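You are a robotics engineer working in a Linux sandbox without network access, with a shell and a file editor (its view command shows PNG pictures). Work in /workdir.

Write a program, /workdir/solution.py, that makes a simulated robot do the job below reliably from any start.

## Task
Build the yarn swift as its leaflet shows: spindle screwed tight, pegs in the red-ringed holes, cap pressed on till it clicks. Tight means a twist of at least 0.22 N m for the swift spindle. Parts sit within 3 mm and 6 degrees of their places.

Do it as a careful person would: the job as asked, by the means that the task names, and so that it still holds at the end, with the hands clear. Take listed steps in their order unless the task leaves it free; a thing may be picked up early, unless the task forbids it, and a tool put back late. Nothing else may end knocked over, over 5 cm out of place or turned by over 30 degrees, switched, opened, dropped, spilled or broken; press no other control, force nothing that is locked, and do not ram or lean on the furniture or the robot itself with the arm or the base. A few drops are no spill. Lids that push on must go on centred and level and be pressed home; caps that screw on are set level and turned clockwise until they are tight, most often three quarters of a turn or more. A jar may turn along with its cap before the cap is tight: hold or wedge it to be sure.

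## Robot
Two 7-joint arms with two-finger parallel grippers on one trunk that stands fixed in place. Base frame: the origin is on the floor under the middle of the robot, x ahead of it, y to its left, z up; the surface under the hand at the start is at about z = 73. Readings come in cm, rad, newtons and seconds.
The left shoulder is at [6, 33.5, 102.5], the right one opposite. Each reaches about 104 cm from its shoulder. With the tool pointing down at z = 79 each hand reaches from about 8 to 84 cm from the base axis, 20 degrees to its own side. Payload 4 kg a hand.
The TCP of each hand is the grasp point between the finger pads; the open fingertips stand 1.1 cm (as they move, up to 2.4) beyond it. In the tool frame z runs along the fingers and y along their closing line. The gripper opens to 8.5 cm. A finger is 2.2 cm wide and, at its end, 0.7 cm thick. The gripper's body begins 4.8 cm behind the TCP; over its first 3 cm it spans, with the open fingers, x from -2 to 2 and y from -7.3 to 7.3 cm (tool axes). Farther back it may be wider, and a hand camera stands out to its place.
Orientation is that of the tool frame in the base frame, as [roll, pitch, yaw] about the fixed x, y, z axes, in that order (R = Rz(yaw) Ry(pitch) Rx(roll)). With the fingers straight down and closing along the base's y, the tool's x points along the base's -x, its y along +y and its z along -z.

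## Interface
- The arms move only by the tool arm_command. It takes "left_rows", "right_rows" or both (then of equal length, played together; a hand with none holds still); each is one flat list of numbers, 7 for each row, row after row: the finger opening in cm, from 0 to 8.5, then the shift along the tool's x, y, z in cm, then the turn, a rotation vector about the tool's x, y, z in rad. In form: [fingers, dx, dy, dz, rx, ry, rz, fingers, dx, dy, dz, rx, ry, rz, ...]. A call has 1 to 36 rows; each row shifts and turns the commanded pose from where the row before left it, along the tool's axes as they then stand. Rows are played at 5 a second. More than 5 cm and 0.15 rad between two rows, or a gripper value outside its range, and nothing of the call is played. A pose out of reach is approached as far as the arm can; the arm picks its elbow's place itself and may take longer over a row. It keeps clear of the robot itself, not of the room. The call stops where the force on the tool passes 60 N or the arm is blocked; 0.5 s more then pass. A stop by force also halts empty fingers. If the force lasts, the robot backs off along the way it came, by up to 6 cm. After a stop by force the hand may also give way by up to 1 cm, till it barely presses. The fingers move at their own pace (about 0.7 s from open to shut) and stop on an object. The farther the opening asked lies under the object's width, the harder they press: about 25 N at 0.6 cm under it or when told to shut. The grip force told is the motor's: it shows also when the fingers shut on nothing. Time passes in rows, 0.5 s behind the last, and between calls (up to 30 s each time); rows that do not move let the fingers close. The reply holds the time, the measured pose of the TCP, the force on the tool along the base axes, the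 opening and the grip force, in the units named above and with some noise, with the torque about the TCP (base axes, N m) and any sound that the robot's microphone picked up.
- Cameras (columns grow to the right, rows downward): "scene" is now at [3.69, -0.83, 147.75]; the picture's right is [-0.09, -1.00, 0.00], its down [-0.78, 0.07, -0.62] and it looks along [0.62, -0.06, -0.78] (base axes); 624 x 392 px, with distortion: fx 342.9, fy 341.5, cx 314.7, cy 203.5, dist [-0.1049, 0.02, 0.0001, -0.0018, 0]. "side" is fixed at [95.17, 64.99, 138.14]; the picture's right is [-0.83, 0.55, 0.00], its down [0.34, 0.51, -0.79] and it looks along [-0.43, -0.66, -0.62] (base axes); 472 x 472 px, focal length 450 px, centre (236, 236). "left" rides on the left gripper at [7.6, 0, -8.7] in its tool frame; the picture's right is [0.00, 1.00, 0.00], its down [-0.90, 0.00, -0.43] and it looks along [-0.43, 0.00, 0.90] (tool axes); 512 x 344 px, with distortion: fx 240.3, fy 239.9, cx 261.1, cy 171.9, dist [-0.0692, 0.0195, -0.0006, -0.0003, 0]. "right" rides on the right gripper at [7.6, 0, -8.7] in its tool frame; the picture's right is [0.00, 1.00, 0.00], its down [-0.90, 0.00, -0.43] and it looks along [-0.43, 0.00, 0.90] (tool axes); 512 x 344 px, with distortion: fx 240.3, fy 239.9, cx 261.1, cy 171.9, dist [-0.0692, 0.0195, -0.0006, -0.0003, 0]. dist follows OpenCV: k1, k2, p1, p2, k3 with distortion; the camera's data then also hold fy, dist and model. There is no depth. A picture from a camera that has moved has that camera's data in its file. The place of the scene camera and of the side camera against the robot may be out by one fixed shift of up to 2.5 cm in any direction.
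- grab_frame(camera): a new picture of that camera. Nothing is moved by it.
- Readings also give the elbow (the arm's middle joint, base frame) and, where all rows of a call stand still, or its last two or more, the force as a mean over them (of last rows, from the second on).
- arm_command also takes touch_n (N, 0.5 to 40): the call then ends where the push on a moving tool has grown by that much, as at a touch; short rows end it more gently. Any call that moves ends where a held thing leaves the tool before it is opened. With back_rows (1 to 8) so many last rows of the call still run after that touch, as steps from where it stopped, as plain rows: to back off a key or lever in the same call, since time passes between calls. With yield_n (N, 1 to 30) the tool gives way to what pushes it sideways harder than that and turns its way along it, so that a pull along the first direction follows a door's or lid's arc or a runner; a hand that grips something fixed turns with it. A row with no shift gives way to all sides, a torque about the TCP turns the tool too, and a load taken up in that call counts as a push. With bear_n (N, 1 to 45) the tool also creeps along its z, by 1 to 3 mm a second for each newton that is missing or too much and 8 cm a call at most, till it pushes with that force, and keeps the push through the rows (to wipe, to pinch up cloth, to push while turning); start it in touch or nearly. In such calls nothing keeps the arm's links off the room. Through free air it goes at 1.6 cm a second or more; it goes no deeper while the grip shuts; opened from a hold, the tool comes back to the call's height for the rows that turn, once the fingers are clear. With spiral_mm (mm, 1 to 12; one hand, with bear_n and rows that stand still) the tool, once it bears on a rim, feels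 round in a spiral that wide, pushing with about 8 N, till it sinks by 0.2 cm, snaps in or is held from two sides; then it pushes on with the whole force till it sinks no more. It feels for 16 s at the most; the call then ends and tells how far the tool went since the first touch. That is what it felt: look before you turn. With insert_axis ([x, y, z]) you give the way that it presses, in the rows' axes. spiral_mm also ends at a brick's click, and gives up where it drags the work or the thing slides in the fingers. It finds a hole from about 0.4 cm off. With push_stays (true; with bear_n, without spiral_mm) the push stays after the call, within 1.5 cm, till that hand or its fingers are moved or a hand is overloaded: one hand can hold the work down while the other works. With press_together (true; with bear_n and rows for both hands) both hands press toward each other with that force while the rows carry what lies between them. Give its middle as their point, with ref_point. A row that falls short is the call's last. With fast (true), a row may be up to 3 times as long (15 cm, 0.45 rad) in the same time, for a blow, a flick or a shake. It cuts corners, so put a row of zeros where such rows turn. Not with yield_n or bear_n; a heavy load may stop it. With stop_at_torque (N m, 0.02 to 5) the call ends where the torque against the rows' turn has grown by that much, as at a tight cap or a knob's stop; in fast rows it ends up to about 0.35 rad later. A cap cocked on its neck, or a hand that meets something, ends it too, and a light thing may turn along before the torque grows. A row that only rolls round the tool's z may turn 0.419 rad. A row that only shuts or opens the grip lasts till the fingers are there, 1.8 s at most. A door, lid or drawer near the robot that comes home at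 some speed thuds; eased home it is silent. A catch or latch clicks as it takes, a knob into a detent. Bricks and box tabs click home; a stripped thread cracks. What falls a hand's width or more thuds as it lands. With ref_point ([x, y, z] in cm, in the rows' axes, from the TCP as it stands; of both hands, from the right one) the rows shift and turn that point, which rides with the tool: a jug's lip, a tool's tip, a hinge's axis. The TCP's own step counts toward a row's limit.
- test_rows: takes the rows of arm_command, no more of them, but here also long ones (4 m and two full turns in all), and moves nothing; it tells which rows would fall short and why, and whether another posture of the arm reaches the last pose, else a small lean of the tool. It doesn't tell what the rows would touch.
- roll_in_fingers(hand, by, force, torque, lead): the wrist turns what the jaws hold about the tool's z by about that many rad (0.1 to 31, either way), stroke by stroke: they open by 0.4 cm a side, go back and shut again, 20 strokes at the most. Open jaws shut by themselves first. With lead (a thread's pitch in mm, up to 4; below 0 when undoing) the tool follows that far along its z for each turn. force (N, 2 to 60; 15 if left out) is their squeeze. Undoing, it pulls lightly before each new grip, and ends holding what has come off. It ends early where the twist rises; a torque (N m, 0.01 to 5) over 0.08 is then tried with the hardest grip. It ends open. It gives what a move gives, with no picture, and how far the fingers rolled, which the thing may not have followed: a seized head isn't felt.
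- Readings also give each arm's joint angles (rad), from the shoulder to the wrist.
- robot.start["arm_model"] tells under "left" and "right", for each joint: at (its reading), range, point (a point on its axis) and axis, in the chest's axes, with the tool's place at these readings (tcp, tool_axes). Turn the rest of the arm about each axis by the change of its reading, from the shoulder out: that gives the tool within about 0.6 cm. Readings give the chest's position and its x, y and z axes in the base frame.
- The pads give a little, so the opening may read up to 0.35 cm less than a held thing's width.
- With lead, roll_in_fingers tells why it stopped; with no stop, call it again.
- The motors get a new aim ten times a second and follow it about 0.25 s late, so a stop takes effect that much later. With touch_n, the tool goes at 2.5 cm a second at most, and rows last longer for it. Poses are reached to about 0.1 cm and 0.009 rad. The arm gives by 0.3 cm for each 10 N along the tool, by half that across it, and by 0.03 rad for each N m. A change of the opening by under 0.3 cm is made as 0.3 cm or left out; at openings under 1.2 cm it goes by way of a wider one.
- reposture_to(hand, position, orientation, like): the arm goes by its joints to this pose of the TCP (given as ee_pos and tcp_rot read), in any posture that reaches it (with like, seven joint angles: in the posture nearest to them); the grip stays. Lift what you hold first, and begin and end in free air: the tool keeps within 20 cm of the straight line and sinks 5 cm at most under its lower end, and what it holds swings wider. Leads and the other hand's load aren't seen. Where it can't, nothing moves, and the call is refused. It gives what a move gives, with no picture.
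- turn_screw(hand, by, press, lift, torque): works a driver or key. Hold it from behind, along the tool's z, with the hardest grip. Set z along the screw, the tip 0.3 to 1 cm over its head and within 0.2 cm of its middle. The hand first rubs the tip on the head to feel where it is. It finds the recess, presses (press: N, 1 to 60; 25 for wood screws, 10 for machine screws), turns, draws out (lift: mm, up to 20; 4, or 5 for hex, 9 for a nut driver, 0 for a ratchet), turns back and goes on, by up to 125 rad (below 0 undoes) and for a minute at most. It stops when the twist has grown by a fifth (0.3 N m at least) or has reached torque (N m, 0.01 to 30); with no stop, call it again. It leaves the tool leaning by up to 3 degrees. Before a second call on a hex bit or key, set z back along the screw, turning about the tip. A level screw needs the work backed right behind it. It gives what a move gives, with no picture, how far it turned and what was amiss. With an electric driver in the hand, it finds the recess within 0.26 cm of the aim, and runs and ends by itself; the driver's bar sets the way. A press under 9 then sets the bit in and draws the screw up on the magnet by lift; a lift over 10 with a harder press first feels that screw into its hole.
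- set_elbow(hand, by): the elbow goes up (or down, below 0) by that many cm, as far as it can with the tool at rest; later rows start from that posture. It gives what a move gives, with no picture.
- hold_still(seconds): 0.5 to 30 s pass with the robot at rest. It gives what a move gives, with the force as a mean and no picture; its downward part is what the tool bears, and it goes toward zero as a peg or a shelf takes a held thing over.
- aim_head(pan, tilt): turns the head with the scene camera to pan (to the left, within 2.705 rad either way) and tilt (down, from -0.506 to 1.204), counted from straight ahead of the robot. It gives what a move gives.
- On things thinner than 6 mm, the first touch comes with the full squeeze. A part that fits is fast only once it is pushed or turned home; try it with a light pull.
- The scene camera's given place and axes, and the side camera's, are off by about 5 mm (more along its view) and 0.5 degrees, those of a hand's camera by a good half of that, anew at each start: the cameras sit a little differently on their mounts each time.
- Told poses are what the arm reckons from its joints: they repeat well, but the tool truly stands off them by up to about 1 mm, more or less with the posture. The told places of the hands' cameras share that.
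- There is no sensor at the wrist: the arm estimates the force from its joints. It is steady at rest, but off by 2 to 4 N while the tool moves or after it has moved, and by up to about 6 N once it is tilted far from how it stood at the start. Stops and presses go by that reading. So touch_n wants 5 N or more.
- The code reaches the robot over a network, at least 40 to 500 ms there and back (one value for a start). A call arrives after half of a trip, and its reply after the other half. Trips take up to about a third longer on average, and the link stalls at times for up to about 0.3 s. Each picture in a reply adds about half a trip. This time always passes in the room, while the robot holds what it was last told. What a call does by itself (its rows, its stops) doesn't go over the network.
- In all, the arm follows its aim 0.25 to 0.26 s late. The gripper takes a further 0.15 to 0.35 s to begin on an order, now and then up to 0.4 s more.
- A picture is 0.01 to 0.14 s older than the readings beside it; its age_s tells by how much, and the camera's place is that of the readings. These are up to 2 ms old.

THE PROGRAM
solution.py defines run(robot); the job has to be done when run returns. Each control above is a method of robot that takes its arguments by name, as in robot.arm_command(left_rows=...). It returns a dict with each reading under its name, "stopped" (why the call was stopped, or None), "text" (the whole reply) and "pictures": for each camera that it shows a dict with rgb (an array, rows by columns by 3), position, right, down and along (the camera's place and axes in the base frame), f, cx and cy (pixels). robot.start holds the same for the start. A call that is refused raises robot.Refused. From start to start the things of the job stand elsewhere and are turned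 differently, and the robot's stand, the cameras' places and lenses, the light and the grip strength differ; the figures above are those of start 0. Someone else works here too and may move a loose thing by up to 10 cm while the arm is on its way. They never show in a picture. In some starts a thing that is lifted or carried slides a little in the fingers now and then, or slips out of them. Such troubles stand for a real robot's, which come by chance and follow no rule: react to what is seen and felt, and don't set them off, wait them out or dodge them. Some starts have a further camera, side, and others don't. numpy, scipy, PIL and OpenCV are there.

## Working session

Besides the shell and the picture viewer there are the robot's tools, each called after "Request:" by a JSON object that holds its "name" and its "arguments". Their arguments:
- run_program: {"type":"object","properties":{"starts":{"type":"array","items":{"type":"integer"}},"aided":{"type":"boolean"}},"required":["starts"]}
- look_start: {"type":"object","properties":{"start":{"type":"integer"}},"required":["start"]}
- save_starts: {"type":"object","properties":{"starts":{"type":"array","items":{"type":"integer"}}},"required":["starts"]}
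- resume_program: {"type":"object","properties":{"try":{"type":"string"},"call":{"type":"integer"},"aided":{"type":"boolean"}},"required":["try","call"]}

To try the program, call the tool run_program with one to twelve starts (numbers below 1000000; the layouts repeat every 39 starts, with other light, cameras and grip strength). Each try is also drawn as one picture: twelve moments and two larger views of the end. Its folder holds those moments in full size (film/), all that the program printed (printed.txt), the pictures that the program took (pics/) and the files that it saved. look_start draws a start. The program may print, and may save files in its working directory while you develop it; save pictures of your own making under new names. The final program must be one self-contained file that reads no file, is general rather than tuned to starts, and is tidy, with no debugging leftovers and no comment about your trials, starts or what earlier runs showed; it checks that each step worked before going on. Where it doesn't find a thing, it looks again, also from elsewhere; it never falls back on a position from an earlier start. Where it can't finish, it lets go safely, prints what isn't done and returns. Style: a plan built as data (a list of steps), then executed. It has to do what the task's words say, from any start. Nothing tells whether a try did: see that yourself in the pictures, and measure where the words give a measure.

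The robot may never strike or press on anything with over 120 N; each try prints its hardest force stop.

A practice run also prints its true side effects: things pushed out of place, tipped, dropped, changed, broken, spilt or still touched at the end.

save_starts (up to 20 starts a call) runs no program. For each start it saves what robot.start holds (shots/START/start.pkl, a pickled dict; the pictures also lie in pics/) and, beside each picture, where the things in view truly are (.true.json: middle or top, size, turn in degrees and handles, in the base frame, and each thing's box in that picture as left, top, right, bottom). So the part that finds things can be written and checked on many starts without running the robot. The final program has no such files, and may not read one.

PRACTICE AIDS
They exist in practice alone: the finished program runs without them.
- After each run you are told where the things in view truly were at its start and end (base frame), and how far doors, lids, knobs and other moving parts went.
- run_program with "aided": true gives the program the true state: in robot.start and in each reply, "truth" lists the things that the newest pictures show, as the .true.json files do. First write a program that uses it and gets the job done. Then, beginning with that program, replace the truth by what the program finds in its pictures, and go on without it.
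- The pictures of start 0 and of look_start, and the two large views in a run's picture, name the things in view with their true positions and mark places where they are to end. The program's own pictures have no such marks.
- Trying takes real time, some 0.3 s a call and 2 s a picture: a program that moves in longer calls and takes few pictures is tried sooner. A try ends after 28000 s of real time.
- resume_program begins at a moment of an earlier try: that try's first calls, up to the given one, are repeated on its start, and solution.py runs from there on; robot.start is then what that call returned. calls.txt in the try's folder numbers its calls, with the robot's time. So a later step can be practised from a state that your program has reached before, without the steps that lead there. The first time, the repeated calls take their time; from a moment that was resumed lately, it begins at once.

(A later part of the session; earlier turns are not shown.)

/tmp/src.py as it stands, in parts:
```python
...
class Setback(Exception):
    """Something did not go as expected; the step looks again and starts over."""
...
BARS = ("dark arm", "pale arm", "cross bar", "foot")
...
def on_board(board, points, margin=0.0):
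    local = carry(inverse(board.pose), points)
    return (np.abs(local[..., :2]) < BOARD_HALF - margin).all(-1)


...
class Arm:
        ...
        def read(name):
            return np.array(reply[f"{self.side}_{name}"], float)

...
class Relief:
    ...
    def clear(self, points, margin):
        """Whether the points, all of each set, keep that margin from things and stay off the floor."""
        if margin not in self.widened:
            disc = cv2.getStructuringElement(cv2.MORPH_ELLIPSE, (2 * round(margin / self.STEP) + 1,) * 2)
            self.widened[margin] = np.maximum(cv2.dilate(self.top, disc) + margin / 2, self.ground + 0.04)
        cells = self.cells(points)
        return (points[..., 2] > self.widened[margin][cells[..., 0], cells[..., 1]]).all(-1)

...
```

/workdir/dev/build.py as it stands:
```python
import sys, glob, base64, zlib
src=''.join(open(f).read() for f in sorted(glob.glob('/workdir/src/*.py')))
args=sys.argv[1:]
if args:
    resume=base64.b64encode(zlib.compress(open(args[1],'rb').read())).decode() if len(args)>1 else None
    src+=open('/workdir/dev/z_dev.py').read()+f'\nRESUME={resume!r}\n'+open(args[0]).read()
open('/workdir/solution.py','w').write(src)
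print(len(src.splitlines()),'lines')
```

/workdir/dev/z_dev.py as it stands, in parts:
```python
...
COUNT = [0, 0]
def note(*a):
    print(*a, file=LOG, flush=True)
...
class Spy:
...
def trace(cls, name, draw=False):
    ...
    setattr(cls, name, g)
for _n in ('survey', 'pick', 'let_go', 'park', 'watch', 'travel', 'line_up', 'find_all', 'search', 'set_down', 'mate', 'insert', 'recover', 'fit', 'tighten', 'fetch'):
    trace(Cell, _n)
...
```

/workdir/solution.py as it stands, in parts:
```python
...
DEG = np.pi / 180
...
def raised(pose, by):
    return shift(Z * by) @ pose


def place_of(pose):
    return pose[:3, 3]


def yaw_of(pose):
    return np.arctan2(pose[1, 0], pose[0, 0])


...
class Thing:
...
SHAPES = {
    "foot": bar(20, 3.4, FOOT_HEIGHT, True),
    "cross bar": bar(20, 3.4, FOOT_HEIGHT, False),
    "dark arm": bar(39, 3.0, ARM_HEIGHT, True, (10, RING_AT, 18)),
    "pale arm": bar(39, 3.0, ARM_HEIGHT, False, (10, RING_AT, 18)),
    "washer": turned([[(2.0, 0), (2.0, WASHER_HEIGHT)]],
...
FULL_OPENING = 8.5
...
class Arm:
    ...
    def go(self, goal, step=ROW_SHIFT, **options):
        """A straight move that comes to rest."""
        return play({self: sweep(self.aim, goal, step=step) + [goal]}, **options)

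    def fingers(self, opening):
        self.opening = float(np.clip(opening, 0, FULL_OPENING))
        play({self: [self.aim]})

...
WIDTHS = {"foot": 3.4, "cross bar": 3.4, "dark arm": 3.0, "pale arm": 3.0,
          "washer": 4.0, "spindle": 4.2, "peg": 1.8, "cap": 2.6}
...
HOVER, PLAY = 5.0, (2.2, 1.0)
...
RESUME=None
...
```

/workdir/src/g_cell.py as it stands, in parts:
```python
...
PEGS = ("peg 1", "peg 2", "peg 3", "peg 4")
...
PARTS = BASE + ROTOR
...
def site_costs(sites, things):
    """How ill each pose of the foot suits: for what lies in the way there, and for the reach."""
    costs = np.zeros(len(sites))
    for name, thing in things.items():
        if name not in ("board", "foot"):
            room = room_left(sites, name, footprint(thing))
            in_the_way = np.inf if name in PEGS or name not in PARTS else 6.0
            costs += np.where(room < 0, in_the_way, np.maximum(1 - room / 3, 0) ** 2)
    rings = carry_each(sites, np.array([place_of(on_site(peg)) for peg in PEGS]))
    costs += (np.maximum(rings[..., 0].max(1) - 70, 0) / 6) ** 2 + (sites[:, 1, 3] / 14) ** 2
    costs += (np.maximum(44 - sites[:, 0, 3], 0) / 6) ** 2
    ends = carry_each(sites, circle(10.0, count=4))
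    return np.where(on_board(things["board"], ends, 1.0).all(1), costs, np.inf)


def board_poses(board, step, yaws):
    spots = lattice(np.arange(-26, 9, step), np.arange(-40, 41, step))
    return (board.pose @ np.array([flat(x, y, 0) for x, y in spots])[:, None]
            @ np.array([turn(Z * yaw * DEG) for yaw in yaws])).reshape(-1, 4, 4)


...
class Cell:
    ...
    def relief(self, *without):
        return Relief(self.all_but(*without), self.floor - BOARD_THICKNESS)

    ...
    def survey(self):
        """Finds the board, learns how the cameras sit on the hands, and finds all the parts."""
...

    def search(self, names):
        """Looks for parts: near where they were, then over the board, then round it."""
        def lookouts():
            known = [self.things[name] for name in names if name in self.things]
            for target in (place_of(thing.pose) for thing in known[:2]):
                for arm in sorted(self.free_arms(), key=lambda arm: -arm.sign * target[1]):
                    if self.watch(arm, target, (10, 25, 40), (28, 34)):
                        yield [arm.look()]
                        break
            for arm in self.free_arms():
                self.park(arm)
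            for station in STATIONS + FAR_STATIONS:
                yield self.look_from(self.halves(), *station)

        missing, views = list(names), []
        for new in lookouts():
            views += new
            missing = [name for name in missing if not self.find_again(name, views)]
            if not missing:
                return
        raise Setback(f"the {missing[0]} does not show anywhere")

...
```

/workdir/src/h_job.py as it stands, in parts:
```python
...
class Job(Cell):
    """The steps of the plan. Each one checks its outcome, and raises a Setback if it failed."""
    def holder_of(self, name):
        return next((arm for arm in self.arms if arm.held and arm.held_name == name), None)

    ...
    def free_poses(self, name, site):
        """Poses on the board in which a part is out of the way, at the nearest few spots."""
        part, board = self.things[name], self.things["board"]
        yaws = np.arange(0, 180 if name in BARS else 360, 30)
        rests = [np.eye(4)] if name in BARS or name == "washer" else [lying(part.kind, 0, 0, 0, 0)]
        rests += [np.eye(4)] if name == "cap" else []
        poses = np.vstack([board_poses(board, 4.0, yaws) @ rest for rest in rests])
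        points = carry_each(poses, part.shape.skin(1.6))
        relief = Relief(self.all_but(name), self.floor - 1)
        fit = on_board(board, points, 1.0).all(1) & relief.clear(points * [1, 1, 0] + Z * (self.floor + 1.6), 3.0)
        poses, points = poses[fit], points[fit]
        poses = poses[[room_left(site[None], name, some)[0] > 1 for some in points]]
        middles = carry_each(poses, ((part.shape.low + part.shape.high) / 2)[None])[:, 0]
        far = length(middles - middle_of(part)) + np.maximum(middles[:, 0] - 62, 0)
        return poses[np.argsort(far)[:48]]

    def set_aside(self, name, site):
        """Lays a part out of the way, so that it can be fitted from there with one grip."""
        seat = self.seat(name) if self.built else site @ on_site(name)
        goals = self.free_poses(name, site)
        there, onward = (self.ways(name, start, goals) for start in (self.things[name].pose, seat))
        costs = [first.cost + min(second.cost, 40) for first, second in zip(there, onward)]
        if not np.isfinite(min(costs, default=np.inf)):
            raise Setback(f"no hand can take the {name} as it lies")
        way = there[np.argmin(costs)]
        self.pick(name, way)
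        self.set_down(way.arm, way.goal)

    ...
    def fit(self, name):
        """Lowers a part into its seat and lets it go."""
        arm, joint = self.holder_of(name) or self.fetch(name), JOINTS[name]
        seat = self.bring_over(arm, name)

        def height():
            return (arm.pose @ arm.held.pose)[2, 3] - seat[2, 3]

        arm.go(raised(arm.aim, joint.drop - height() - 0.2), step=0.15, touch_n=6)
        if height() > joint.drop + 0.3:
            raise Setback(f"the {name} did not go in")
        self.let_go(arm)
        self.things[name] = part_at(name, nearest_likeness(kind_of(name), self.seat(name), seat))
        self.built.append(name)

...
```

View /tmp/m.png

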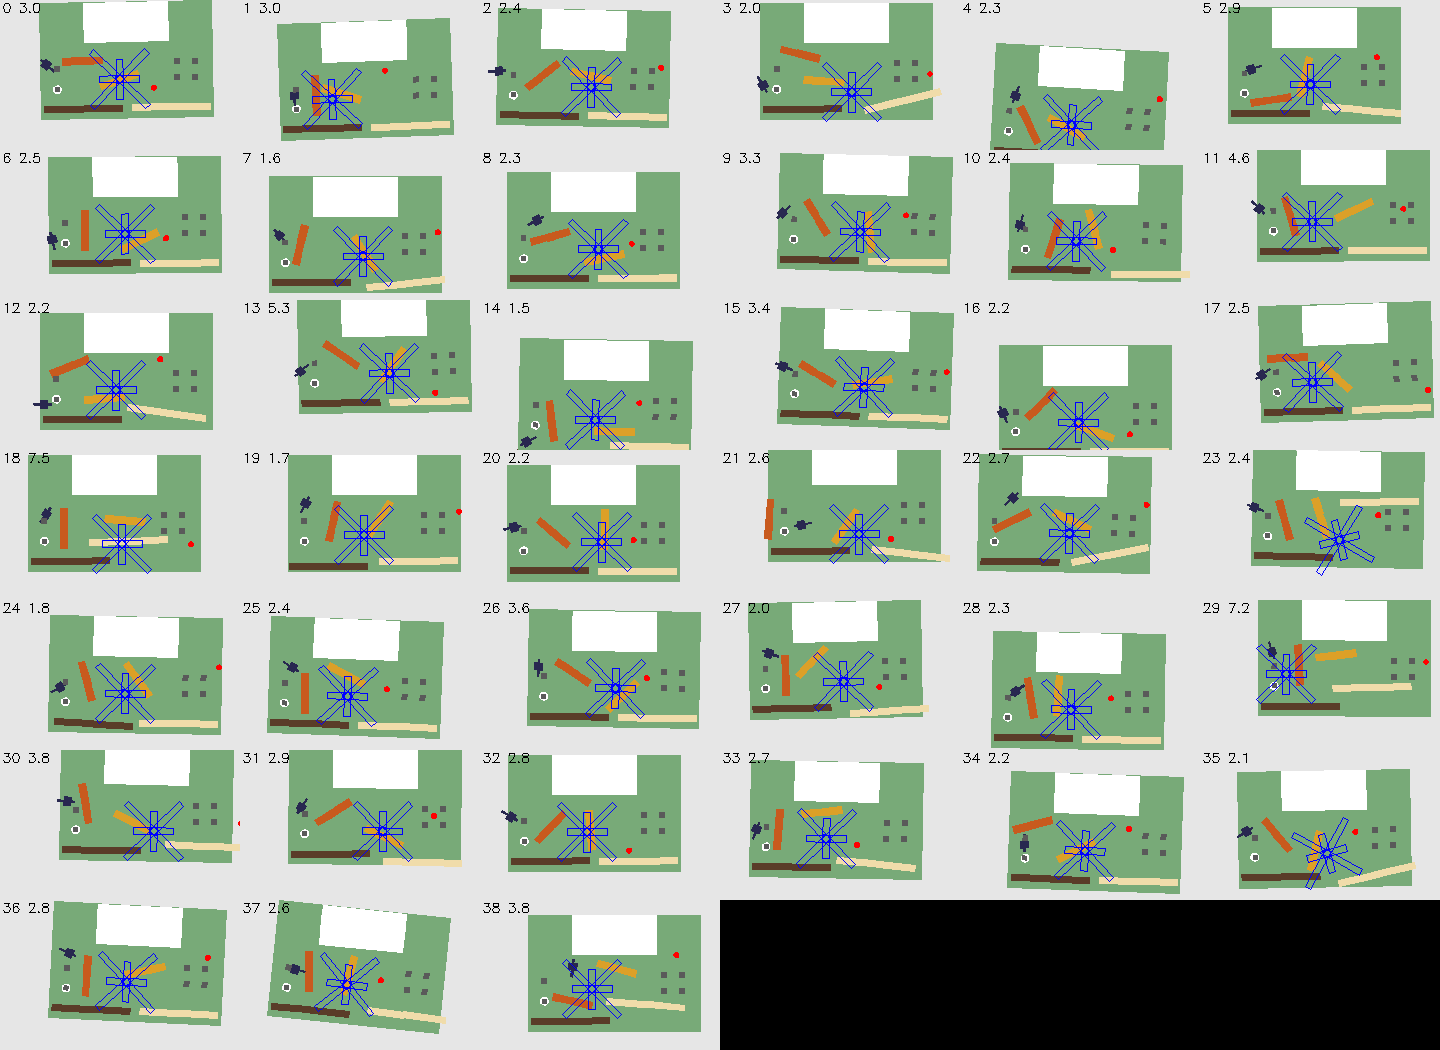

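```bash
cd /workdir; python3 - <<'E'
s=open('src/g_cell.py').read()
s=s.replace('''        if name not in ("board", "foot"):
            room''','''        if name != "foot":
            room''')
open('src/g_cell.py','w').write(s)
s=open('src/h_job.py').read()
s=s.replace("board_poses(board, 4.0, yaws)","board_poses(board, 3.0, yaws)")
s=s.replace("""        fit = on_board(board, points, 1.0).all(1) & relief.clear(points * [1, 1, 0] + Z * (self.floor + 1.6), 3.0)
""","""        fit = on_board(board, points, -1.0 if name in BARS else 3.0).all(1)
        fit &= relief.clear(points * [1, 1, 0] + Z * (self.floor + 1.2), 2.2)
""")
s=s.replace("""        goals = self.free_poses(name, site)
""","""        goals = self.free_poses(name, site)
        if not len(goals):
            raise Setback(f"there is no room to lay the {name} down")
""").replace("min(costs, default=np.inf)","min(costs)")
open('src/h_job.py','w').write(s)
E
(timeout 570 python3 dev/plan_test.py 18 29 30 $(seq 2 17) > /tmp/p1.txt 2>&1 &) ; OMP_NUM_THREADS=1 timeout 570 python3 dev/plan_test.py $(seq 19 28) $(seq 31 38) > /tmp/p2.txt 2>&1; sleep 20; cat /tmp/p1.txt /tmp/p2.txt
```

```text
18  pa:l3.1* fo:r0.3* @[60.  0.][-14.  -2.]15 c0.1 cr:l1.0 sp:l3.4 wa:l0.0 da:l0.1 pa:l2.1 pe1:r0.0 pe2:r0.7 pe3:r0.2 pe4:r0.0 ca:r0.0 16s
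29  da:r0.1* fo:r1.6* @[57.  3.][-19.  16.]150 c0.1 cr:l1.1 sp:l0.5* sp:l3.4 wa:l0.0 da:r0.3 pa:r0.1 pe1:r0.8 pe2:r0.0 pe3:r0.2 pe4:r0.1 ca:r0.1 15s
30  fo:r0.2* @[ 63. -14.][-16.  -1.]105 c2.3 cr:l2.0 sp:l3.3* sp:l3.4 wa:l0.3 da:r0.2 pa:r1.0 pe1:r0.2 pe2:r0.0 pe3:r0.2 pe4:r0.2 ca:r0.0 13s
2  fo:r0.0* @[61.  4.][-10.  -4.]90 c0.9 cr:l1.0 sp:l4.0 wa:l0.2 da:l0.2 pa:r0.2 pe1:r0.2 pe2:r0.0 pe3:l0.9 pe4:r0.0 ca:r0.0 14s
3  fo:r0.0* @[59. -6.][-16.  -3.]90 c0.5 cr:l2.4 sp:l7.6 wa:l0.0 da:l0.2 pa:r0.3 pe1:r0.0 pe2:r0.0 pe3:r0.3 pe4:r0.0 ca:r0.0 13s
4  fo:l0.1* @[42.  4.][-9.  4.]90 c0.8 cr:l0.9 sp:l5.3 wa:l0.3 da:r0.2 pa:l0.3 pe1:r0.0 pe2:r0.1 pe3:r0.0 pe4:r0.0 ca:r0.0 15s
5  fo:l0.3* @[63.  5.][-10.   2.]90 c1.4 cr:l1.2 sp:l4.5 wa:l0.0 da:l0.1 pa:r0.2 pe1:r0.0 pe2:r0.2 pe3:r0.0 pe4:r1.1 ca:r0.0 14s
6  fo:r0.1* @[63. -3.][-9.  5.]90 c1.0 cr:l0.9 sp:r3.5 wa:l0.0 da:l0.1 pa:r0.2 pe1:r0.2 pe2:r0.0 pe3:r0.9 pe4:r0.0 ca:r0.0 13s
7  fo:l0.2* @[52. -2.][-11.  -4.]90 c0.2 cr:l1.0 sp:r3.4 wa:l0.0 da:r0.2 pa:l0.3 pe1:r0.0 pe2:r0.0 pe3:r0.0 pe4:r0.2 ca:r0.0 15s
8  fo:r0.0* @[55.  1.][-10.  -2.]90 c0.8 cr:l1.0 sp:l3.4 wa:l0.0 da:r0.2 pa:l0.2 pe1:r0.0 pe2:r0.0 pe3:r0.3 pe4:r0.0 ca:r0.0 15s
9  fo:r0.3* @[ 64. -10.][-10.   2.]90 c1.8 cr:l1.0 sp:l0.1* sp:r3.5 wa:l0.2 da:l0.1 pa:r0.2 pe1:r0.0 pe2:r0.2 pe3:r0.0 pe4:r0.5 ca:r0.0 15s
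10  fo:l0.1* @[59.  2.][-9. 10.]0 c0.9 cr:l1.1 sp:l3.5* sp:r3.4 wa:l0.0 da:r0.1 pa:r0.1 pe1:r0.0 pe2:r0.8 pe3:r0.0 pe4:r0.0 ca:l0.0 15s
11  fo:r0.3* @[69.  4.][-10.  16.]0 c3.1 cr:l0.7 sp:l0.2* sp:l3.5 wa:l0.1 da:r0.2 pa:r1.1 pe1:r0.0 pe2:r1.9 pe3:r0.9 pe4:r0.2 ca:r1.3 13s
12  fo:r0.0* @[60.  2.][-10.   5.]90 c0.7 cr:l0.6 sp:l3.4 wa:l0.0 da:l0.1 pa:l0.2 pe1:r0.1 pe2:r0.0 pe3:r0.9 pe4:r0.0 ca:r0.8 15s
13  fo:r0.2* @[ 68. -15.][-10.  -3.]90 c3.8 cr:r2.2 sp:l0.1* sp:r3.4 wa:l1.7 da:r0.2 pa:r0.4 pe1:r0.2 pe2:r0.0 pe3:r0.9 pe4:r0.2 ca:r0.0 13s
14  fo:r0.0* @[45.  2.][-11.   5.]90 c0.0 cr:l0.9 sp:r4.5 wa:l0.2 da:r0.2 pa:l0.2 pe1:r0.0 pe2:r0.0 pe3:r0.0 pe4:r0.0 ca:r0.0 16s
15  fo:r0.0* @[ 61. -12.][-10.   0.]90 c1.9 cr:l1.1 sp:r3.3 wa:l0.8 da:l0.1 pa:r0.2 pe1:r0.0 pe2:r0.0 pe3:r0.2 pe4:r0.0 ca:r0.0 13s
16  fo:r0.1* @[44.  1.][-10.   4.]90 c0.7 cr:r0.9 sp:r4.5 wa:r0.2 da:r0.2 pa:l0.2 pe1:r0.0 pe2:r0.0 pe3:r0.0 pe4:r0.0 ca:l0.0 14s
19  fo:r0.3* @[62. -2.][-11.   5.]90 c0.2 cr:l1.0 sp:l3.5 wa:l0.0 da:l0.1 pa:r0.2 pe1:r0.2 pe2:r0.0 pe3:r0.9 pe4:r0.0 ca:r0.0 13s
20  fo:r0.3* @[59. -1.][-10.  -4.]90 c0.7 cr:l0.9 sp:l3.5 wa:l0.0 da:l0.2 pa:r0.2 pe1:r0.0 pe2:r0.0 pe3:r0.6 pe4:r0.0 ca:r0.0 15s
21  fo:r0.2* @[ 63. -10.][-16.  -2.]90 c1.1 cr:l1.0 sp:r3.8 wa:l0.2 da:l0.1 pa:r0.2 pe1:r0.0 pe2:r0.0 pe3:r0.3 pe4:r0.3 ca:r0.0 11s
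22  fo:l0.1* @[63.  5.][-10.  -2.]90 c1.2 cr:l1.1 sp:l3.4 wa:l0.2 da:l0.2 pa:r0.2 pe1:r0.0 pe2:r0.2 pe3:r0.0 pe4:r1.8 ca:r0.3 13s
23  fo:r0.1* @[ 60. -10.][-16.  -1.]15 c0.9 cr:l1.1 sp:l3.5 wa:l0.0 da:r0.1 pa:r2.4 pe1:r0.0 pe2:r0.2 pe3:r0.0 pe4:r0.0 ca:r0.1 13s
24  fo:r0.2* @[58. -3.][-10.   5.]90 c0.3 cr:l0.9 sp:l3.4 wa:l0.0 da:l0.1 pa:l0.2 pe1:r0.0 pe2:r0.0 pe3:r0.3 pe4:r0.0 ca:r0.0 13s
25  fo:r0.1* @[57.  6.][-10.   4.]90 c0.9 cr:l0.9 sp:l0.1* sp:l3.5 wa:l0.0 da:l0.2 pa:l0.2 pe1:r0.0 pe2:r0.0 pe3:r0.9 pe4:r0.0 ca:r0.0 16s
26  fo:r0.1* @[61. -8.][-9. -1.]90 c2.1 cr:l1.0 sp:l3.5 wa:l0.0 da:l0.1 pa:r0.2 pe1:r0.0 pe2:r0.0 pe3:r0.3 pe4:r0.0 ca:r0.8 13s
27  fo:l0.1* @[63. -0.][-12.  -3.]90 c0.6 cr:l0.9 sp:l3.3 wa:l0.0 da:l0.2 pa:r0.2 pe1:r0.0 pe2:r0.2 pe3:r0.0 pe4:r0.9 ca:r0.0 12s
28  fo:r0.3* @[50.  4.][-10.   4.]90 c0.8 cr:l0.9 sp:l4.5 wa:l1.0 da:r0.2 pa:l0.2 pe1:r0.0 pe2:r0.0 pe3:r0.3 pe4:r0.0 ca:l0.0 16s
31  fo:l0.1* @[ 64. -10.][-12.  -2.]90 c1.5 cr:l1.0 sp:l4.6* sp:r3.4 wa:l1.2 da:l0.1 pa:r0.2 pe1:r0.0 pe2:r0.2 pe3:r0.1 pe4:r0.7 ca:r0.0 12s
32  fo:l0.3* @[64.  6.][-10.   4.]90 c1.3 cr:l1.0 sp:l0.1* sp:l3.6 wa:l0.0 da:l0.1 pa:r0.2 pe1:r0.2 pe2:r0.3 pe3:r0.0 pe4:r1.9 ca:l0.0 15s
33  fo:l0.1* @[61.  7.][-10.   5.]90 c1.2 cr:l1.0 sp:l3.6 wa:l0.1 da:l0.1 pa:r0.2 pe1:r0.0 pe2:r0.3 pe3:r0.0 pe4:r1.0 ca:l0.0 14s
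34  fo:r0.1* @[54. -2.][-10.   5.]90 c0.7 cr:l1.2 sp:l5.1 wa:l0.0 da:l0.2 pa:l0.2 pe1:r0.0 pe2:r0.0 pe3:r0.2 pe4:r0.0 ca:r0.1 15s
35  fo:r0.2* @[53. -4.][-13.  -1.]105 c0.6 cr:l0.8 sp:l3.4 wa:l0.0 da:r0.2 pa:l1.0 pe1:r0.0 pe2:r0.0 pe3:r0.0 pe4:r0.0 ca:r0.8 15s
36  fo:r0.1* @[64. -3.][-10.   5.]90 c1.3 cr:l0.9 sp:l0.5* sp:l3.5 wa:l1.0 da:l0.1 pa:r0.2 pe1:r0.2 pe2:r0.0 pe3:r0.9 pe4:r0.0 ca:r0.1 16s
37  fo:l0.3* @[63.  6.][-10.   5.]90 c1.1 cr:l0.9 sp:l3.5 wa:l0.0 da:l0.1 pa:r0.2 pe1:r0.2 pe2:r0.3 pe3:r0.0 pe4:r1.9 ca:r0.0 15s
38  fo:r0.0* @[60.  4.][-8. 11.]90 c2.3 cr:l1.0 sp:r3.5 wa:l0.0 da:l0.1 pa:l0.2 pe1:r0.2 pe2:r0.0 pe3:r0.9 pe4:r0.0 ca:r0.4 14s
```

```bash
cd /workdir; python3 - <<'E'
s=open('src/g_cell.py').read()
s=s.replace('''    def search(self, names):
        """Looks for parts: near where they were, then over the board, then round it."""
        def lookouts():
            known = [self.things[name] for name in names if name in self.things]
            for target in (place_of(thing.pose) for thing in known[:2]):
''','''    def search(self, names, places=()):
        """Looks for parts: near these places, then over the board, then round it."""
        def lookouts():
            for target in places:
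''')
open('src/g_cell.py','w').write(s)
s=open('src/h_job.py').read()
s=s.replace('''        arm.go(raised(arm.aim, joint.drop - height() - 0.2), step=0.15, touch_n=6)
''','''        arm.go(raised(arm.aim, joint.drop - height() - 0.2), step=0.15, touch_n=6)
        if name == "cap" and height() < 1.0:
            arm.go(raised(arm.aim, -height() - 1.2), step=0.1, touch_n=30)
''')
s+='''        arm.fingers(WIDTHS[name] + PLAY[1])
        helper.fingers(WIDTHS["foot"] + PLAY[1])
        arm.go(raised(arm.aim, HOVER + 1), step=1.5)
        helper.go(raised(helper.aim, HOVER), step=1.5)

    def look_round(self, _):
        self.survey()

    def recover(self, name):
        """After a setback: frees the hands, and looks for the part and the swift again."""
        places = []
        for arm in self.arms:
            if arm.held and arm.width < WIDTHS[arm.held.kind] - 0.5:
                places.append(np.r_[place_of(arm.pose @ arm.held.pose)[:2], self.floor])
                arm.held = None
            if arm.held is None and arm.width < FULL_OPENING - 1:
                arm.fingers(arm.width + 1.5)
            if arm.pose[2, 3] < self.floor + 22:
                arm.go(raised(arm.aim, 5.0), step=1.2)
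        if "board" in self.things:
            sought = [part for part in ("foot", "dark arm") if part in self.built]
            sought += [name] if name in PARTS and name not in self.built and not self.holder_of(name) else []
            places += [place_of(self.things[part].pose) for part in sought[::-1] if part in self.things]
            self.search(sought, places)
'''
open('src/h_job.py','w').write(s)
E
cat > src/i_plan.py <<'E'


# ---------------------------------------------------------------- the plan

Step = namedtuple("Step", "action part")
PLAN = [
    Step("look_round", "parts"),
    Step("set_out", "foot"),
    Step("fit", "cross bar"),
    Step("fit", "spindle"),
    Step("tighten", "spindle"),
    Step("fit", "washer"),
    Step("fit", "dark arm"),
    Step("fit", "pale arm"),
    *(Step("fit", peg) for peg in PEGS),
    Step("fit", "cap"),
]
ATTEMPTS = 6


def carry_out(job, step, refusal):
    """Does one step, looking again and starting over after each setback. Tells whether it worked."""
    for attempt in range(ATTEMPTS):
        try:
            if attempt:
                job.recover(step.part)
            getattr(job, step.action)(step.part)
            return True
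        except (Setback, refusal) as trouble:
            print(f"{step.action.replace('_', ' ')} {step.part}: {trouble}")
    return False


def run(robot):
    job = Job(robot)
    for number, step in enumerate(PLAN):
        if not carry_out(job, step, robot.Refused):
            print("Not done:", ", ".join(f"{action.replace('_', ' ')} {part}" for action, part in PLAN[number:]))
            break
E
python3 - <<'E'
s=open('/workdir/dev/z_dev.py').read()
i=s.index("for _n in ('survey'")
s=s[:i]+'''for _n in ('survey', 'pick', 'let_go', 'park', 'watch', 'travel', 'line_up', 'search', 'set_down', 'set_aside', 'recover', 'fit', 'tighten', 'set_out', 'find_again', 'find_loose', 'bring_over'):
    trace(Job, _n)
for _n in ('locate', 'measure', 'confirm'):
    trace(Job, _n, True)
def state(cell, number):
    return dict(things={n: (t.kind, t.pose) for n, t in cell.things.items()}, built=list(cell.built), floor=cell.floor, number=number,
                arms=[dict(mount=a.mount, aim=a.aim, opening=a.opening, held=a.held and (a.held.kind, a.held.pose), held_name=a.held_name, destination=a.destination) for a in cell.arms],
                model=cell.arms[0].robot.start['arm_model'], call=COUNT[0])
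SEEN = {}
def save(cell, tag, number):
    note(f'=== {tag} at call {COUNT[0]}')
    for n, t in cell.things.items():
        if n != 'leaflet' and (n not in SEEN or not np.allclose(SEEN[n], t.pose)):
            note(f'      {n:10s}', t.pose[:3, 3].round(2), t.pose[:3, 2].round(2) if t.pose[2, 2] < .999 else '', round(yaw_of(t.pose) / DEG, 1)); SEEN[n] = t.pose
    pickle.dump(state(cell, number), open(f'state_{COUNT[0]}.pkl', 'wb'))
def begin(robot):
    spy = Spy(robot)
    S = pickle.loads(zlib.decompress(base64.b64decode(RESUME))) if RESUME else None
    if S:
        spy.start = dict(robot.start, arm_model=S['model']); COUNT[0] = S['call']
        spy.start.setdefault('chest position', [0, 0, 102.47]); spy.start.setdefault('chest axes', np.eye(3))
    cell = Job(spy)
    if S:
        cell.things = {n: Thing(k, SHAPES[k], p) for n, (k, p) in S['things'].items()}; cell.built = S['built']; cell.floor = S['floor']
        for a, d in zip(cell.arms, S['arms']):
            a.mount, a.aim, a.opening, a.held_name, a.destination = d['mount'], d['aim'], d['opening'], d['held_name'], d['destination']
            a.held = d['held'] and Thing(d['held'][0], SHAPES[d['held'][0]], d['held'][1])
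    return spy, cell, S['number'] if S else 0
def finish(spy):
    pickle.dump(spy.pics, open('pics.pkl', 'wb'))
STOP = None
def run(robot):
    spy, job, first = begin(robot)
    try:
        for number, step in list(enumerate(PLAN))[first:STOP]:
            if not carry_out(job, step, robot.Refused):
                print('Not done', step); break
            save(job, ' '.join(step), number + 1)
    finally:
        finish(spy)
'''
open('/workdir/dev/z_dev.py','w').write(s)
E
echo "ATTEMPTS = 3" > dev/x1.py; python3 dev/build.py dev/x1.py; python3 -m pyflakes solution.py 2>/dev/null | head; python3 -c "import solution"; rm -f log.txt
```

```text
1818 lines
```

Request:
{"name": "run_program", "arguments": {"starts": [0,1,4]}}

```text
start 0: the program ran to its end; ended at 144 s after 102 calls; force stops 0; side effects: swift spindle is still touched; picture: runs/009_start0/film.png
truly, at the start (base frame, cm): swift foot middle [64.9, 0.1, 74.9], turned -71.0 degrees; short cross bar middle [74.4, 18.9, 74.9], turned 92.0 degrees; white nylon washer middle [60.1, 31.4, 74.9], turned -89.0 degrees; dark swift arm middle [50.5, 18.1, 74.7], turned -89.0 degrees; pale swift arm middle [51.6, -25.9, 74.7], turned -89.0 degrees; skein peg middle [66.7, -28.5, 78.9], turned -89.0 degrees; skein peg middle [66.9, -37.5, 78.9], turned -89.0 degrees; skein peg middle [74.7, -28.3, 78.9], turned -89.0 degrees; skein peg middle [74.9, -37.3, 78.9], turned -89.0 degrees; swift spindle middle [72.6, 36.9, 76.0], turned 174.0 degrees; red spindle cap middle [61.2, -17.0, 75.2], turned -147.0 degrees; green work board middle [75.0, -3.3, 74.4], turned -89.0 degrees
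truly, at the end (base frame, cm): swift foot middle [65.7, 0.1, 74.9], turned -89.0 degrees; short cross bar middle [65.7, 0.1, 74.9], turned -179.0 degrees; white nylon washer middle [60.1, 31.4, 74.9], turned -89.0 degrees; dark swift arm middle [50.5, 18.1, 74.7], turned -89.0 degrees; pale swift arm middle [51.6, -25.9, 74.7], turned -89.0 degrees; skein peg middle [66.7, -28.5, 78.9], turned -89.0 degrees; skein peg middle [66.9, -37.5, 78.9], turned -89.0 degrees; skein peg middle [74.7, -28.3, 78.9], turned -89.0 degrees; skein peg middle [74.9, -37.3, 78.9], turned -89.0 degrees; swift spindle middle [65.3, -0.5, 80.2], turned -145.0 degrees; red spindle cap middle [61.2, -17.0, 75.2], turned -147.0 degrees; green work board middle [75.0, -3.3, 74.4], turned -89.0 degrees; yarn swift leaflet middle [94.1, -2.8, 87.2], turned -89.0 degrees; red jumper middle [62.5, -62.4, 75.3], its own corners (two of the hem, then the upper outer ends) [[59.4, -56.2, 73.3], [71.4, -71.1, 73.3], [62.9, -69.6, 76.5], [59.7, -60.5, 73.1]], the middle of its top edge [68.8, -62.4, 73.4], 18% lying open
fit cross bar: the cross bar is not where it was
fit spindle: the spindle did not go in
fit spindle: the spindle did not go in
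fit spindle: the spindle did not go in
Not done Step(action='fit', part='spindle')

start 1: the program ran to its end; ended at 368 s after 178 calls; force stops 0; side effects: swift lower is still touched; picture: runs/009_start1/film.png
truly, at the start (base frame, cm): swift foot middle [58.0, 9.1, 74.9], turned 73.0 degrees; short cross bar middle [57.2, 22.0, 74.9], turned 2.0 degrees; white nylon washer middle [50.5, 31.8, 74.9], turned -88.0 degrees; dark swift arm middle [40.8, 18.6, 74.7], turned -88.0 degrees; pale swift arm middle [42.0, -25.4, 74.7], turned -88.0 degrees; skein peg middle [57.0, -28.0, 78.9], turned -88.0 degrees; skein peg middle [57.3, -37.0, 78.9], turned -88.0 degrees; skein peg middle [65.0, -27.8, 78.9], turned -88.0 degrees; skein peg middle [65.3, -36.8, 78.9], turned -88.0 degrees; swift spindle middle [57.2, 32.8, 76.1], turned 146.0 degrees; red spindle cap middle [69.7, -12.5, 75.2], turned -104.0 degrees; green work board middle [65.4, -2.8, 74.4], turned -88.0 degrees; yarn swift leaflet middle [84.4, -2.3, 87.2], turned -88.0 degrees; red jumper middle [52.5, -62.4, 75.3], its own corners (two of the hem, then the upper outer ends) [[49.4, -56.2, 73.3], [61.4, -71.1, 73.3], [52.9, -69.6, 76.5], [49.7, -60.5, 73.1]], the middle of its top edge [58.8, -62.4, 73.4], 18% lying open
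truly, at the end (base frame, cm): swift foot middle [55.6, 12.5, 74.9], turned 0.0 degrees; short cross bar middle [55.6, 12.6, 74.9], turned 91.0 degrees; white nylon washer middle [55.6, 12.5, 79.9], turned -106.0 degrees; dark swift arm middle [55.7, 12.6, 83.7], turned -134.0 degrees; pale swift arm middle [42.0, -25.4, 74.7], turned -88.0 degrees; skein peg middle [57.0, -28.0, 78.9], turned -88.0 degrees; skein peg middle [57.3, -37.0, 78.9], turned -88.0 degrees; skein peg middle [65.0, -27.8, 78.9], turned -88.0 degrees; skein peg middle [65.3, -36.8, 78.9], turned -88.0 degrees; swift spindle middle [55.6, 12.5, 78.8], turned -132.0 degrees; red spindle cap middle [69.7, -12.5, 75.2], turned -104.0 degrees; green work board middle [65.4, -2.8, 74.4], turned -88.0 degrees; yarn swift leaflet middle [84.4, -2.3, 87.2], turned -88.0 degrees
fit washer: the washer did not go in
fit washer: the washer did not go in
fit dark arm: the dark arm did not go in
fit dark arm: the dark arm did not go in
fit dark arm: the dark arm did not go in
Not done Step(action='fit', part='dark arm')

start 4: the program ran to its end; ended at 164 s after 106 calls; force stops 0; side effects: swift spindle is still touched; picture: runs/009_start4/film.png
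truly, at the start (base frame, cm): swift foot middle [41.2, 6.7, 74.9], turned -120.0 degrees; short cross bar middle [42.7, 25.6, 74.9], turned 26.0 degrees; white nylon washer middle [39.4, 35.8, 74.9], turned -93.0 degrees; dark swift arm middle [28.9, 23.2, 74.7], turned -93.0 degrees; pale swift arm middle [26.9, -20.7, 74.7], turned -93.0 degrees; skein peg middle [41.7, -24.4, 78.9], turned -93.0 degrees; skein peg middle [41.3, -33.4, 78.9], turned -93.0 degrees; skein peg middle [49.7, -24.8, 78.9], turned -93.0 degrees; skein peg middle [49.3, -33.7, 78.9], turned -93.0 degrees; swift spindle middle [57.0, 32.3, 76.0], turned -51.0 degrees; red spindle cap middle [55.3, -39.8, 75.2], turned -100.0 degrees; green work board middle [51.8, 0.2, 74.4], turned -93.0 degrees; yarn swift leaflet middle [70.9, -0.7, 87.2], turned -93.0 degrees; red jumper middle [37.5, -57.4, 75.3], its own corners (two of the hem, then the upper outer ends) [[34.4, -51.2, 73.3], [46.4, -66.1, 73.3], [37.9, -64.6, 76.5], [34.7, -55.5, 73.1]], the middle of its top edge [43.8, -57.4, 73.4], 18% lying open
truly, at the end (base frame, cm): swift foot middle [42.3, -1.9, 74.9], turned -92.0 degrees; short cross bar middle [42.3, -1.9, 74.9], turned -3.0 degrees; white nylon washer middle [39.4, 35.8, 74.9], turned -93.0 degrees; dark swift arm middle [28.9, 23.2, 74.7], turned -93.0 degrees; pale swift arm middle [26.9, -20.7, 74.7], turned -93.0 degrees; skein peg middle [41.7, -24.4, 78.9], turned -93.0 degrees; skein peg middle [41.3, -33.4, 78.9], turned -93.0 degrees; skein peg middle [49.7, -24.8, 78.9], turned -93.0 degrees; skein peg middle [49.3, -33.7, 78.9], turned -93.0 degrees; swift spindle middle [42.0, -1.5, 80.2], turned 143.0 degrees; red spindle cap middle [55.3, -39.8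, 75.2], turned -100.0 degrees; green work board middle [51.8, 0.2, 74.4], turned -93.0 degrees; yarn swift leaflet middle [70.9, -0.7, 87.2], turned -93.0 degrees
fit spindle: the spindle did not go in
fit spindle: the spindle did not go in
fit spindle: the spindle did not go in
Not done Step(action='fit', part='spindle')
```

```bash
cd /workdir; grep -v "joints allow a turn about the tool's z of: \[[-0-9., ]*\]$" runs/009_start1/log.txt | sed -n '/=== fit cross bar/,$p' | sed 's/; the commanded pose.*//; s/| stopped in row.*//' | cut -c1-250 | head -150
```

```text
=== fit cross bar at call 44
      foot       [55.46 12.61 73.83]  1.2
      cross bar  [55.46 12.61 73.83]  91.2
fit spindle
pick spindle [left cost 3.9 open 6.4]
travel left 
  #45 t87.7 arm_com l n9  p[57.38, 32.83, 81.95] w6.4 F[1.1, -1.1, 0.7] M[0.13, 0.14, 0.0] q[0.2, 1.1, 0.1, 0.9, 0.2, 1.7, 0.5] 
  #46 look left pic15
locate spindle 
     fit6 locate [-0.61   0.313  0.    -0.    -0.    -0.003] spin:62/119
  #47 t89.5 arm_com l n2  p[56.76, 33.12, 80.96] w6.4 F[0.6, -0.8, -1.1] M[0.27, 0.33, 0.05]  
  #48 t92.3 arm_com l n10 {'touch_n': 8} p[56.76, 33.06, 76.89] w6.4 F[1.4, -0.1, 2.0] M[0.07, 0.15, 0.11] q[0.2, 1.2, 0.1, 1.0, 0.2, 1.5, 0.4] 
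  #49 t94.5 arm_com l n1  p[56.76, 33.06, 76.92] w4.21 F[1.3, -0.1, 2.1] M[0.04, 0.12, 0.1]  
  #50 t96.3 arm_com l n5  p[56.8, 33.05, 79.9] w4.21 F[0.4, 0.2, -0.1] M[0.05, 0.06, -0.06]  
bring_over left spindle
travel left 
  #51 t101.7 arm_com l n22  p[56.11, 13.33, 81.65] w4.21 F[2.3, 0.8, -1.8] M[-0.09, 0.22, -0.22] q[-0.2, 1.4, -0.7, 0.8, -0.1, 1.7, 2.2] 
watch right 
  #52 look left pic16
  #53 look right pic17
measure left  spindle
     fit7 measure [-0.008  0.002 -0.258 -0.     0.053 -0.   ] [ 0.188 -0.011  0.001  0.     0.001  0.002] spin:56/103 foot:45/53 cros:36/48
line_up left   
  #54 t104.5 arm_com l n3  p[56.1, 13.15, 80.58] w4.21 F[1.2, 1.4, -2.3] M[-0.1, 0.18, -0.03]  
  #55 t105.8 arm_com l n2  p[56.1, 13.17, 80.59] w4.21 F[1.4, 0.5, -2.4] M[-0.04, 0.15, -0.05]  
  #56 look left pic18
  #57 look right pic19
measure left  spindle
     fit8 measure [ 0.24  -0.008 -0.143 -0.001  0.026 -0.001] [-0.024 -0.008 -0.025  0.    -0.     0.002] spin:60/97 foot:44/50 cros:39/45
line_up left   
  #58 t108.1 arm_com l n2  p[56.09, 13.13, 80.39] w4.21 F[1.0, 0.2, -3.2] M[-0.17, 0.22, -0.02]  
  #59 t109.3 arm_com l n2  p[56.17, 13.22, 80.33] w4.21 F[1.7, 0.3, -3.8] M[-0.32, 0.28, -0.11]  
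  #60 t110.6 arm_com l n2  p[56.08, 13.22, 80.29] w4.21 F[1.6, 0.1, -4.0] M[-0.29, 0.38, -0.15]  
  #61 t113.9 arm_com l n12 {'touch_n': 6} p[56.08, 13.15, 78.7] w4.21 F[2.1, 0.2, -0.9] M[-0.15, 0.39, -0.11] q[-0.2, 1.4, -0.7, 0.8, -0.1, 1.6, 2.2] 
let_go left
  #62 t115.3 arm_com l n1  p[56.07, 13.16, 78.71] w5.23 F[2.5, 0.0, -1.3] M[-0.19, 0.23, -0.1]  
  #63 t117.3 arm_com l n6  p[56.09, 13.15, 83.73] w5.23 F[2.5, 1.9, -2.3] M[-0.26, 0.62, -0.07]  
=== fit spindle at call 63
      foot       [55.62 12.6  73.83]  1.4
      cross bar  [55.62 12.6  73.83]  91.4
      spindle    [55.62 12.6  75.83]  1.4
tighten spindle
travel left 
  #64 t125.5 arm_com l n35  p[55.33, 22.55, 81.5] w4.45 F[1.9, 0.4, -1.5] M[-0.31, 0.14, -0.13] q[-0.2, 0.9, 0.1, 1.7, -1.0, 1.1, -0.7] 
  #65 look left pic20
locate foot 
     fit9 locate [-0.114  0.117 -0.     0.    -0.     0.006] foot:97/108
locate cross bar 
     fit10 locate [ 0.123 -0.097 -0.    -0.    -0.    -0.002] cros:54/58
  #66 t127.3 arm_com l n2  p[55.36, 22.55, 80.5] w4.45 F[1.8, 0.0, -1.3] M[-0.08, 0.11, -0.12]  
  #67 t130.1 arm_com l n10 {'touch_n': 8} p[55.34, 22.6, 76.56] w4.45 F[1.4, 2.1, -2.2] M[-0.45, -0.05, -0.03] q[-0.2, 1.0, 0.0, 1.7, -1.0, 1.0, -0.6] 
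  #68 t132.1 arm_com l n1  p[55.34, 22.61, 76.58] w3.39 F[1.5, 2.2, -2.3] M[-0.47, -0.02, -0.02]  
travel right 
  #69 t134.9 arm_com r n10  p[55.7, 12.59, 84.33] w6.44 F[-0.5, 0.0, -0.1] M[-0.02, -0.17, -0.1] q[0.6, 1.1, -0.6, 0.7, 0.5, 1.4, 0.1] 
  #70 look right pic21
locate foot 
     fit11 locate [-0.058 -0.009 -0.    -0.    -0.    -0.003] foot:78/96
locate cross bar 
     fit12 locate [ 0.094 -0.031 -0.     0.     0.     0.001] cros:65/75
  #71 t136.8 arm_com r n2  p[55.75, 12.52, 83.43] w6.44 F[-0.5, 0.3, -0.2] M[0.0, -0.11, -0.02]  
  #72 t139.6 arm_com r n10 {'touch_n': 8} p[55.77, 12.61, 79.41] w6.44 F[-0.7, 0.4, -0.7] M[-0.06, -0.06, 0.07] q[0.6, 1.2, -0.6, 0.8, 0.6, 1.3, 0.1] 
  #73 t205.7 roll_in r n0 {'by': 20.0, 'force': 20, 'torque': 0.3, 'lead': 1.25} p[55.65, 12.65, 79.32] w6.24 F[-1.5, 1.0, 0.1] M[-0.06, -0.25, 0.02]  
     > fingers rolled: 15.708 | strokes: 6
  #74 t207.1 arm_com r n1  p[55.66, 12.66, 79.32] w5.23 F[-1.4, 1.0, 0.1] M[-0.06, -0.25, 0.03]  
  #75 t208.5 arm_com l n1  p[55.36, 22.6, 76.6] w4.41 F[3.7, 0.8, -2.9] M[-0.47, 0.25, -0.38]  
  #76 t210.6 arm_com r n6  p[55.61, 12.56, 85.33] w5.23 F[-0.8, -0.4, -1.3] M[0.16, -0.09, 0.0]  
  #77 t212.4 arm_com l n5  p[55.36, 22.62, 81.58] w4.41 F[2.8, 0.0, -3.5] M[-0.44, 0.09, -0.24]  
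=== tighten spindle at call 77
      foot       [55.67 12.58 73.83]  1.5
      cross bar  [55.67 12.58 73.83]  91.5
      spindle    [55.67 12.58 75.83]  1.5
fit washer
pick washer [left cost 0.0 open 6.2]
travel left 
  #78 t217.3 arm_com l n18  p[50.51, 31.9, 81.7] w6.2 F[1.9, 0.2, -0.3] M[0.1, 0.33, 0.07] q[-0.0, 0.6, -0.1, 1.8, 0.1, 0.7, 0.4] 
  #79 look left pic22
locate washer 
     fit13 locate [-0.031  0.003 -0.    -0.    -0.     0.005] wash:71/76
  #80 t219.1 arm_com l n2  p[50.47, 31.93, 80.54] w6.2 F[0.6, -1.3, 1.2] M[0.12, 0.12, 0.18]  
  #81 t221.9 arm_com l n10 {'touch_n': 8} p[50.55, 31.91, 76.59] w6.2 F[0.6, -0.4, 0.5] M[0.13, 0.1, 0.04] q[-0.0, 0.7, -0.1, 1.9, 0.1, 0.6, 0.4] 
  #82 t224.1 arm_com l n1  p[50.53, 31.91, 76.59] w3.98 F[1.1, -0.7, 0.0] M[0.21, 0.15, 0.0]  
  #83 t225.9 arm_com l n5  p[50.49, 31.9, 79.65] w3.98 F[1.2, 0.2, -1.2] M[0.09, 0.13, -0.04]  
bring_over left washer
travel left 
park right
  #84 t232.3 arm_com r n24  p[42.87, -45.99, 99.82] w5.23 F[-0.9, -1.4, 0.6] M[0.35, -0.16, -0.03] q[-0.5, 0.3, -0.2, 1.7, 0.0, 1.2, 1.3] 
  #85 t235.9 arm_com l n14  p[55.77, 12.66, 86.02] w3.98 F[0.8, -0.9, 1.6] M[0.27, 0.1, 0.1] q[0.3, 0.7, -0.2, 1.4, 0.1, 1.0, 0.3] 
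watch right 
  #86 look left pic23
  #87 look right pic24
measure left  washer
     fit14 measure [-0.153  0.008  0.071  0.001  0.004 -0.   ] [-0.02   0.088 -0.055  0.     0.001 -0.001] wash:59/77 foot:38/83 cros:75/82 spin:36/67
line_up left   
  #88 t238.8 arm_com l n3  p[55.71, 12.48, 85.02] w3.98 F[-0.6, 0.0, 1.0] M[0.05, -0.01, 0.08]  
  #89 t240.0 arm_com l n2  p[55.66, 12.61, 84.93] w3.98 F[0.0, -0.4, -0.3] M[0.15, 0.04, 0.09]  
  #90 t241.2 arm_com l n2  p[55.65, 12.61, 84.92] w3.98 F[0.0, -0.4, -0.3] M[0.14, 0.03, 0.09]  
  #91 look left pic25
  #92 look right pic26
measure left  washer
     fit15 measure [-0.038 -0.004  0.065  0.001 -0.01   0.   ] [ 0.026 -0.011 -0.077  0.     0.001 -0.001] wash:59/77 foot:40/82 cros:72/78 spin:28/57
line_up left   
  #93 t243.6 arm_com l n2  p[55.69, 12.49, 85.03] w3.98 F[2.5, -1.2, 0.7] M[0.16, 0.39, 0.14]  
  #94 t244.8 arm_com l n2  p[55.7, 12.49, 85.03] w3.98 F[2.5, -1.2, 0.7] M[0.16, 0.39, 0.15]  
  #95 t246.0 arm_com l n2  p[55.71, 12.58, 85.04] w3.98 F[0.9, -1.4, -0.2] M[0.19, 0.17, 0.18]  
  #96 t248.0 arm_com l n24 {'touch_n': 6} p[55.72, 12.57, 84.8] w3.98 F[0.5, -0.5, -0.3] M[0.12, 0.17, 0.09] q[0.3, 0.7, -0.2, 1.4, 0.1, 1.0, 0.3] stopped in row 6 (left hand): the force on the tool changed by as much as was asked
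     > left joints allow a turn about the tool's z of: [3.316, -4.189] 
  SETBACK in fit: the washer did not go in
recover washer
  #97 t250.0 arm_com l n6  p[55.72, 12.53, 89.81] w3.98 F[0.5, 0.8, 0.0] M[-0.11, 0.1, 0.05]  
  #98 t251.5 arm_com r n1  p[42.88, -45.96, 99.81] w6.71 F[-1.3, -1.9, 0.0] M[0.42, -0.3, -0.03]  
search  
watch right   
  #99 t255.0 arm_com r n12  p[55.74, -4.19, 83.1] w8.5 F[0.6, -0.9, 0.9] M[0.08, -0.16, -0.01] q[-0.3, 1.0, -0.7, 1.6, -0.4, 0.6, 1.8] 
  #100 look right pic27
find_again foot 
locate foot 
     fit16 locate [ 0.131 -0.132 -0.     0.     0.    -0.022] foot:93/107
fit washer
bring_over left washer
travel left 
  #101 t257.2 arm_com l n4  p[55.86, 12.29, 86.09] w3.98 F[2.0, -0.2, 0.9] M[0.08, 0.2, 0.02]  
watch right 
  #102 look left pic28
  #103 look right pic29
measure left  washer
     fit17 measure [-0.013  0.002  0.019  0.    -0.004 -0.   ] [-0.148  0.151 -0.084  0.     0.001  0.022] wash:59/77 foot:38/74 cros:69/76 spin:30/59
line_up left   
  #104 t260.1 arm_com l n3  p[55.74, 12.6, 85.03] w3.98 F[2.6, -1.0, 1.0] M[0.11, 0.36, 0.0]  
  #105 t261.3 arm_com l n2  p[55.73, 12.49, 85.02] w3.98 F[2.2, -0.6, 1.3] M[0.06, 0.28, -0.01]  
  #106 t262.5 arm_com l n2  p[55.64, 12.5, 85.04] w3.98 F[1.9, -0.6, 0.7] M[0.04, 0.2, -0.03]  
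  #107 look left pic30
  #108 look right pic31
measure left  washer
     fit18 measure [-0.019 -0.001  0.035  0.    -0.005  0.   ] [-0.004 -0.021 -0.077  0.     0.001 -0.001] wash:58/77 foot:41/80 cros:69/77 spin:26/54
line_up left   
  #109 t265.0 arm_com l n2  p[55.73, 12.5, 85.01] w3.98 F[1.3, -0.6, 1.1] M[0.1, 0.17, -0.04]  
  #110 t266.9 arm_com l n23 {'touch_n': 6} p[55.74, 12.47, 84.89] w3.98 F[0.7, 0.0, 1.2] M[0.01, 0.12, 0.02] q[0.3, 0.7, -0.2, 1.5, 0.1, 1.0, 0.3] stopped in row 5 (left hand): the force on the tool changed by as much as was asked
     > left joints allow a turn about the tool's z of: [3.316, -4.189] 
  SETBACK in fit: the washer did not go in
recover washer
  #111 t268.9 arm_com l n6  p[55.69, 12.51, 89.89] w3.98 F[1.5, 0.3, 0.4] M[0.0, 0.17, 0.08]  
  #112 t270.9 arm_com r n6  p[55.69, -4.23, 88.08] w8.5 F[0.7, 0.2, 1.6] M[-0.18, -0.07, 0.12]  
search  
watch right   
  #113 t272.5 arm_com r n3  p[55.71, -4.29, 83.17] w8.5 F[0.6, -1.5, 1.9] M[0.04, -0.08, 0.03]  
  #114 look right pic32
find_again foot 
locate foot 
     fit19 locate [ 0.147 -0.091 -0.     0.     0.    -0.019] foot:93/107
fit washer
```

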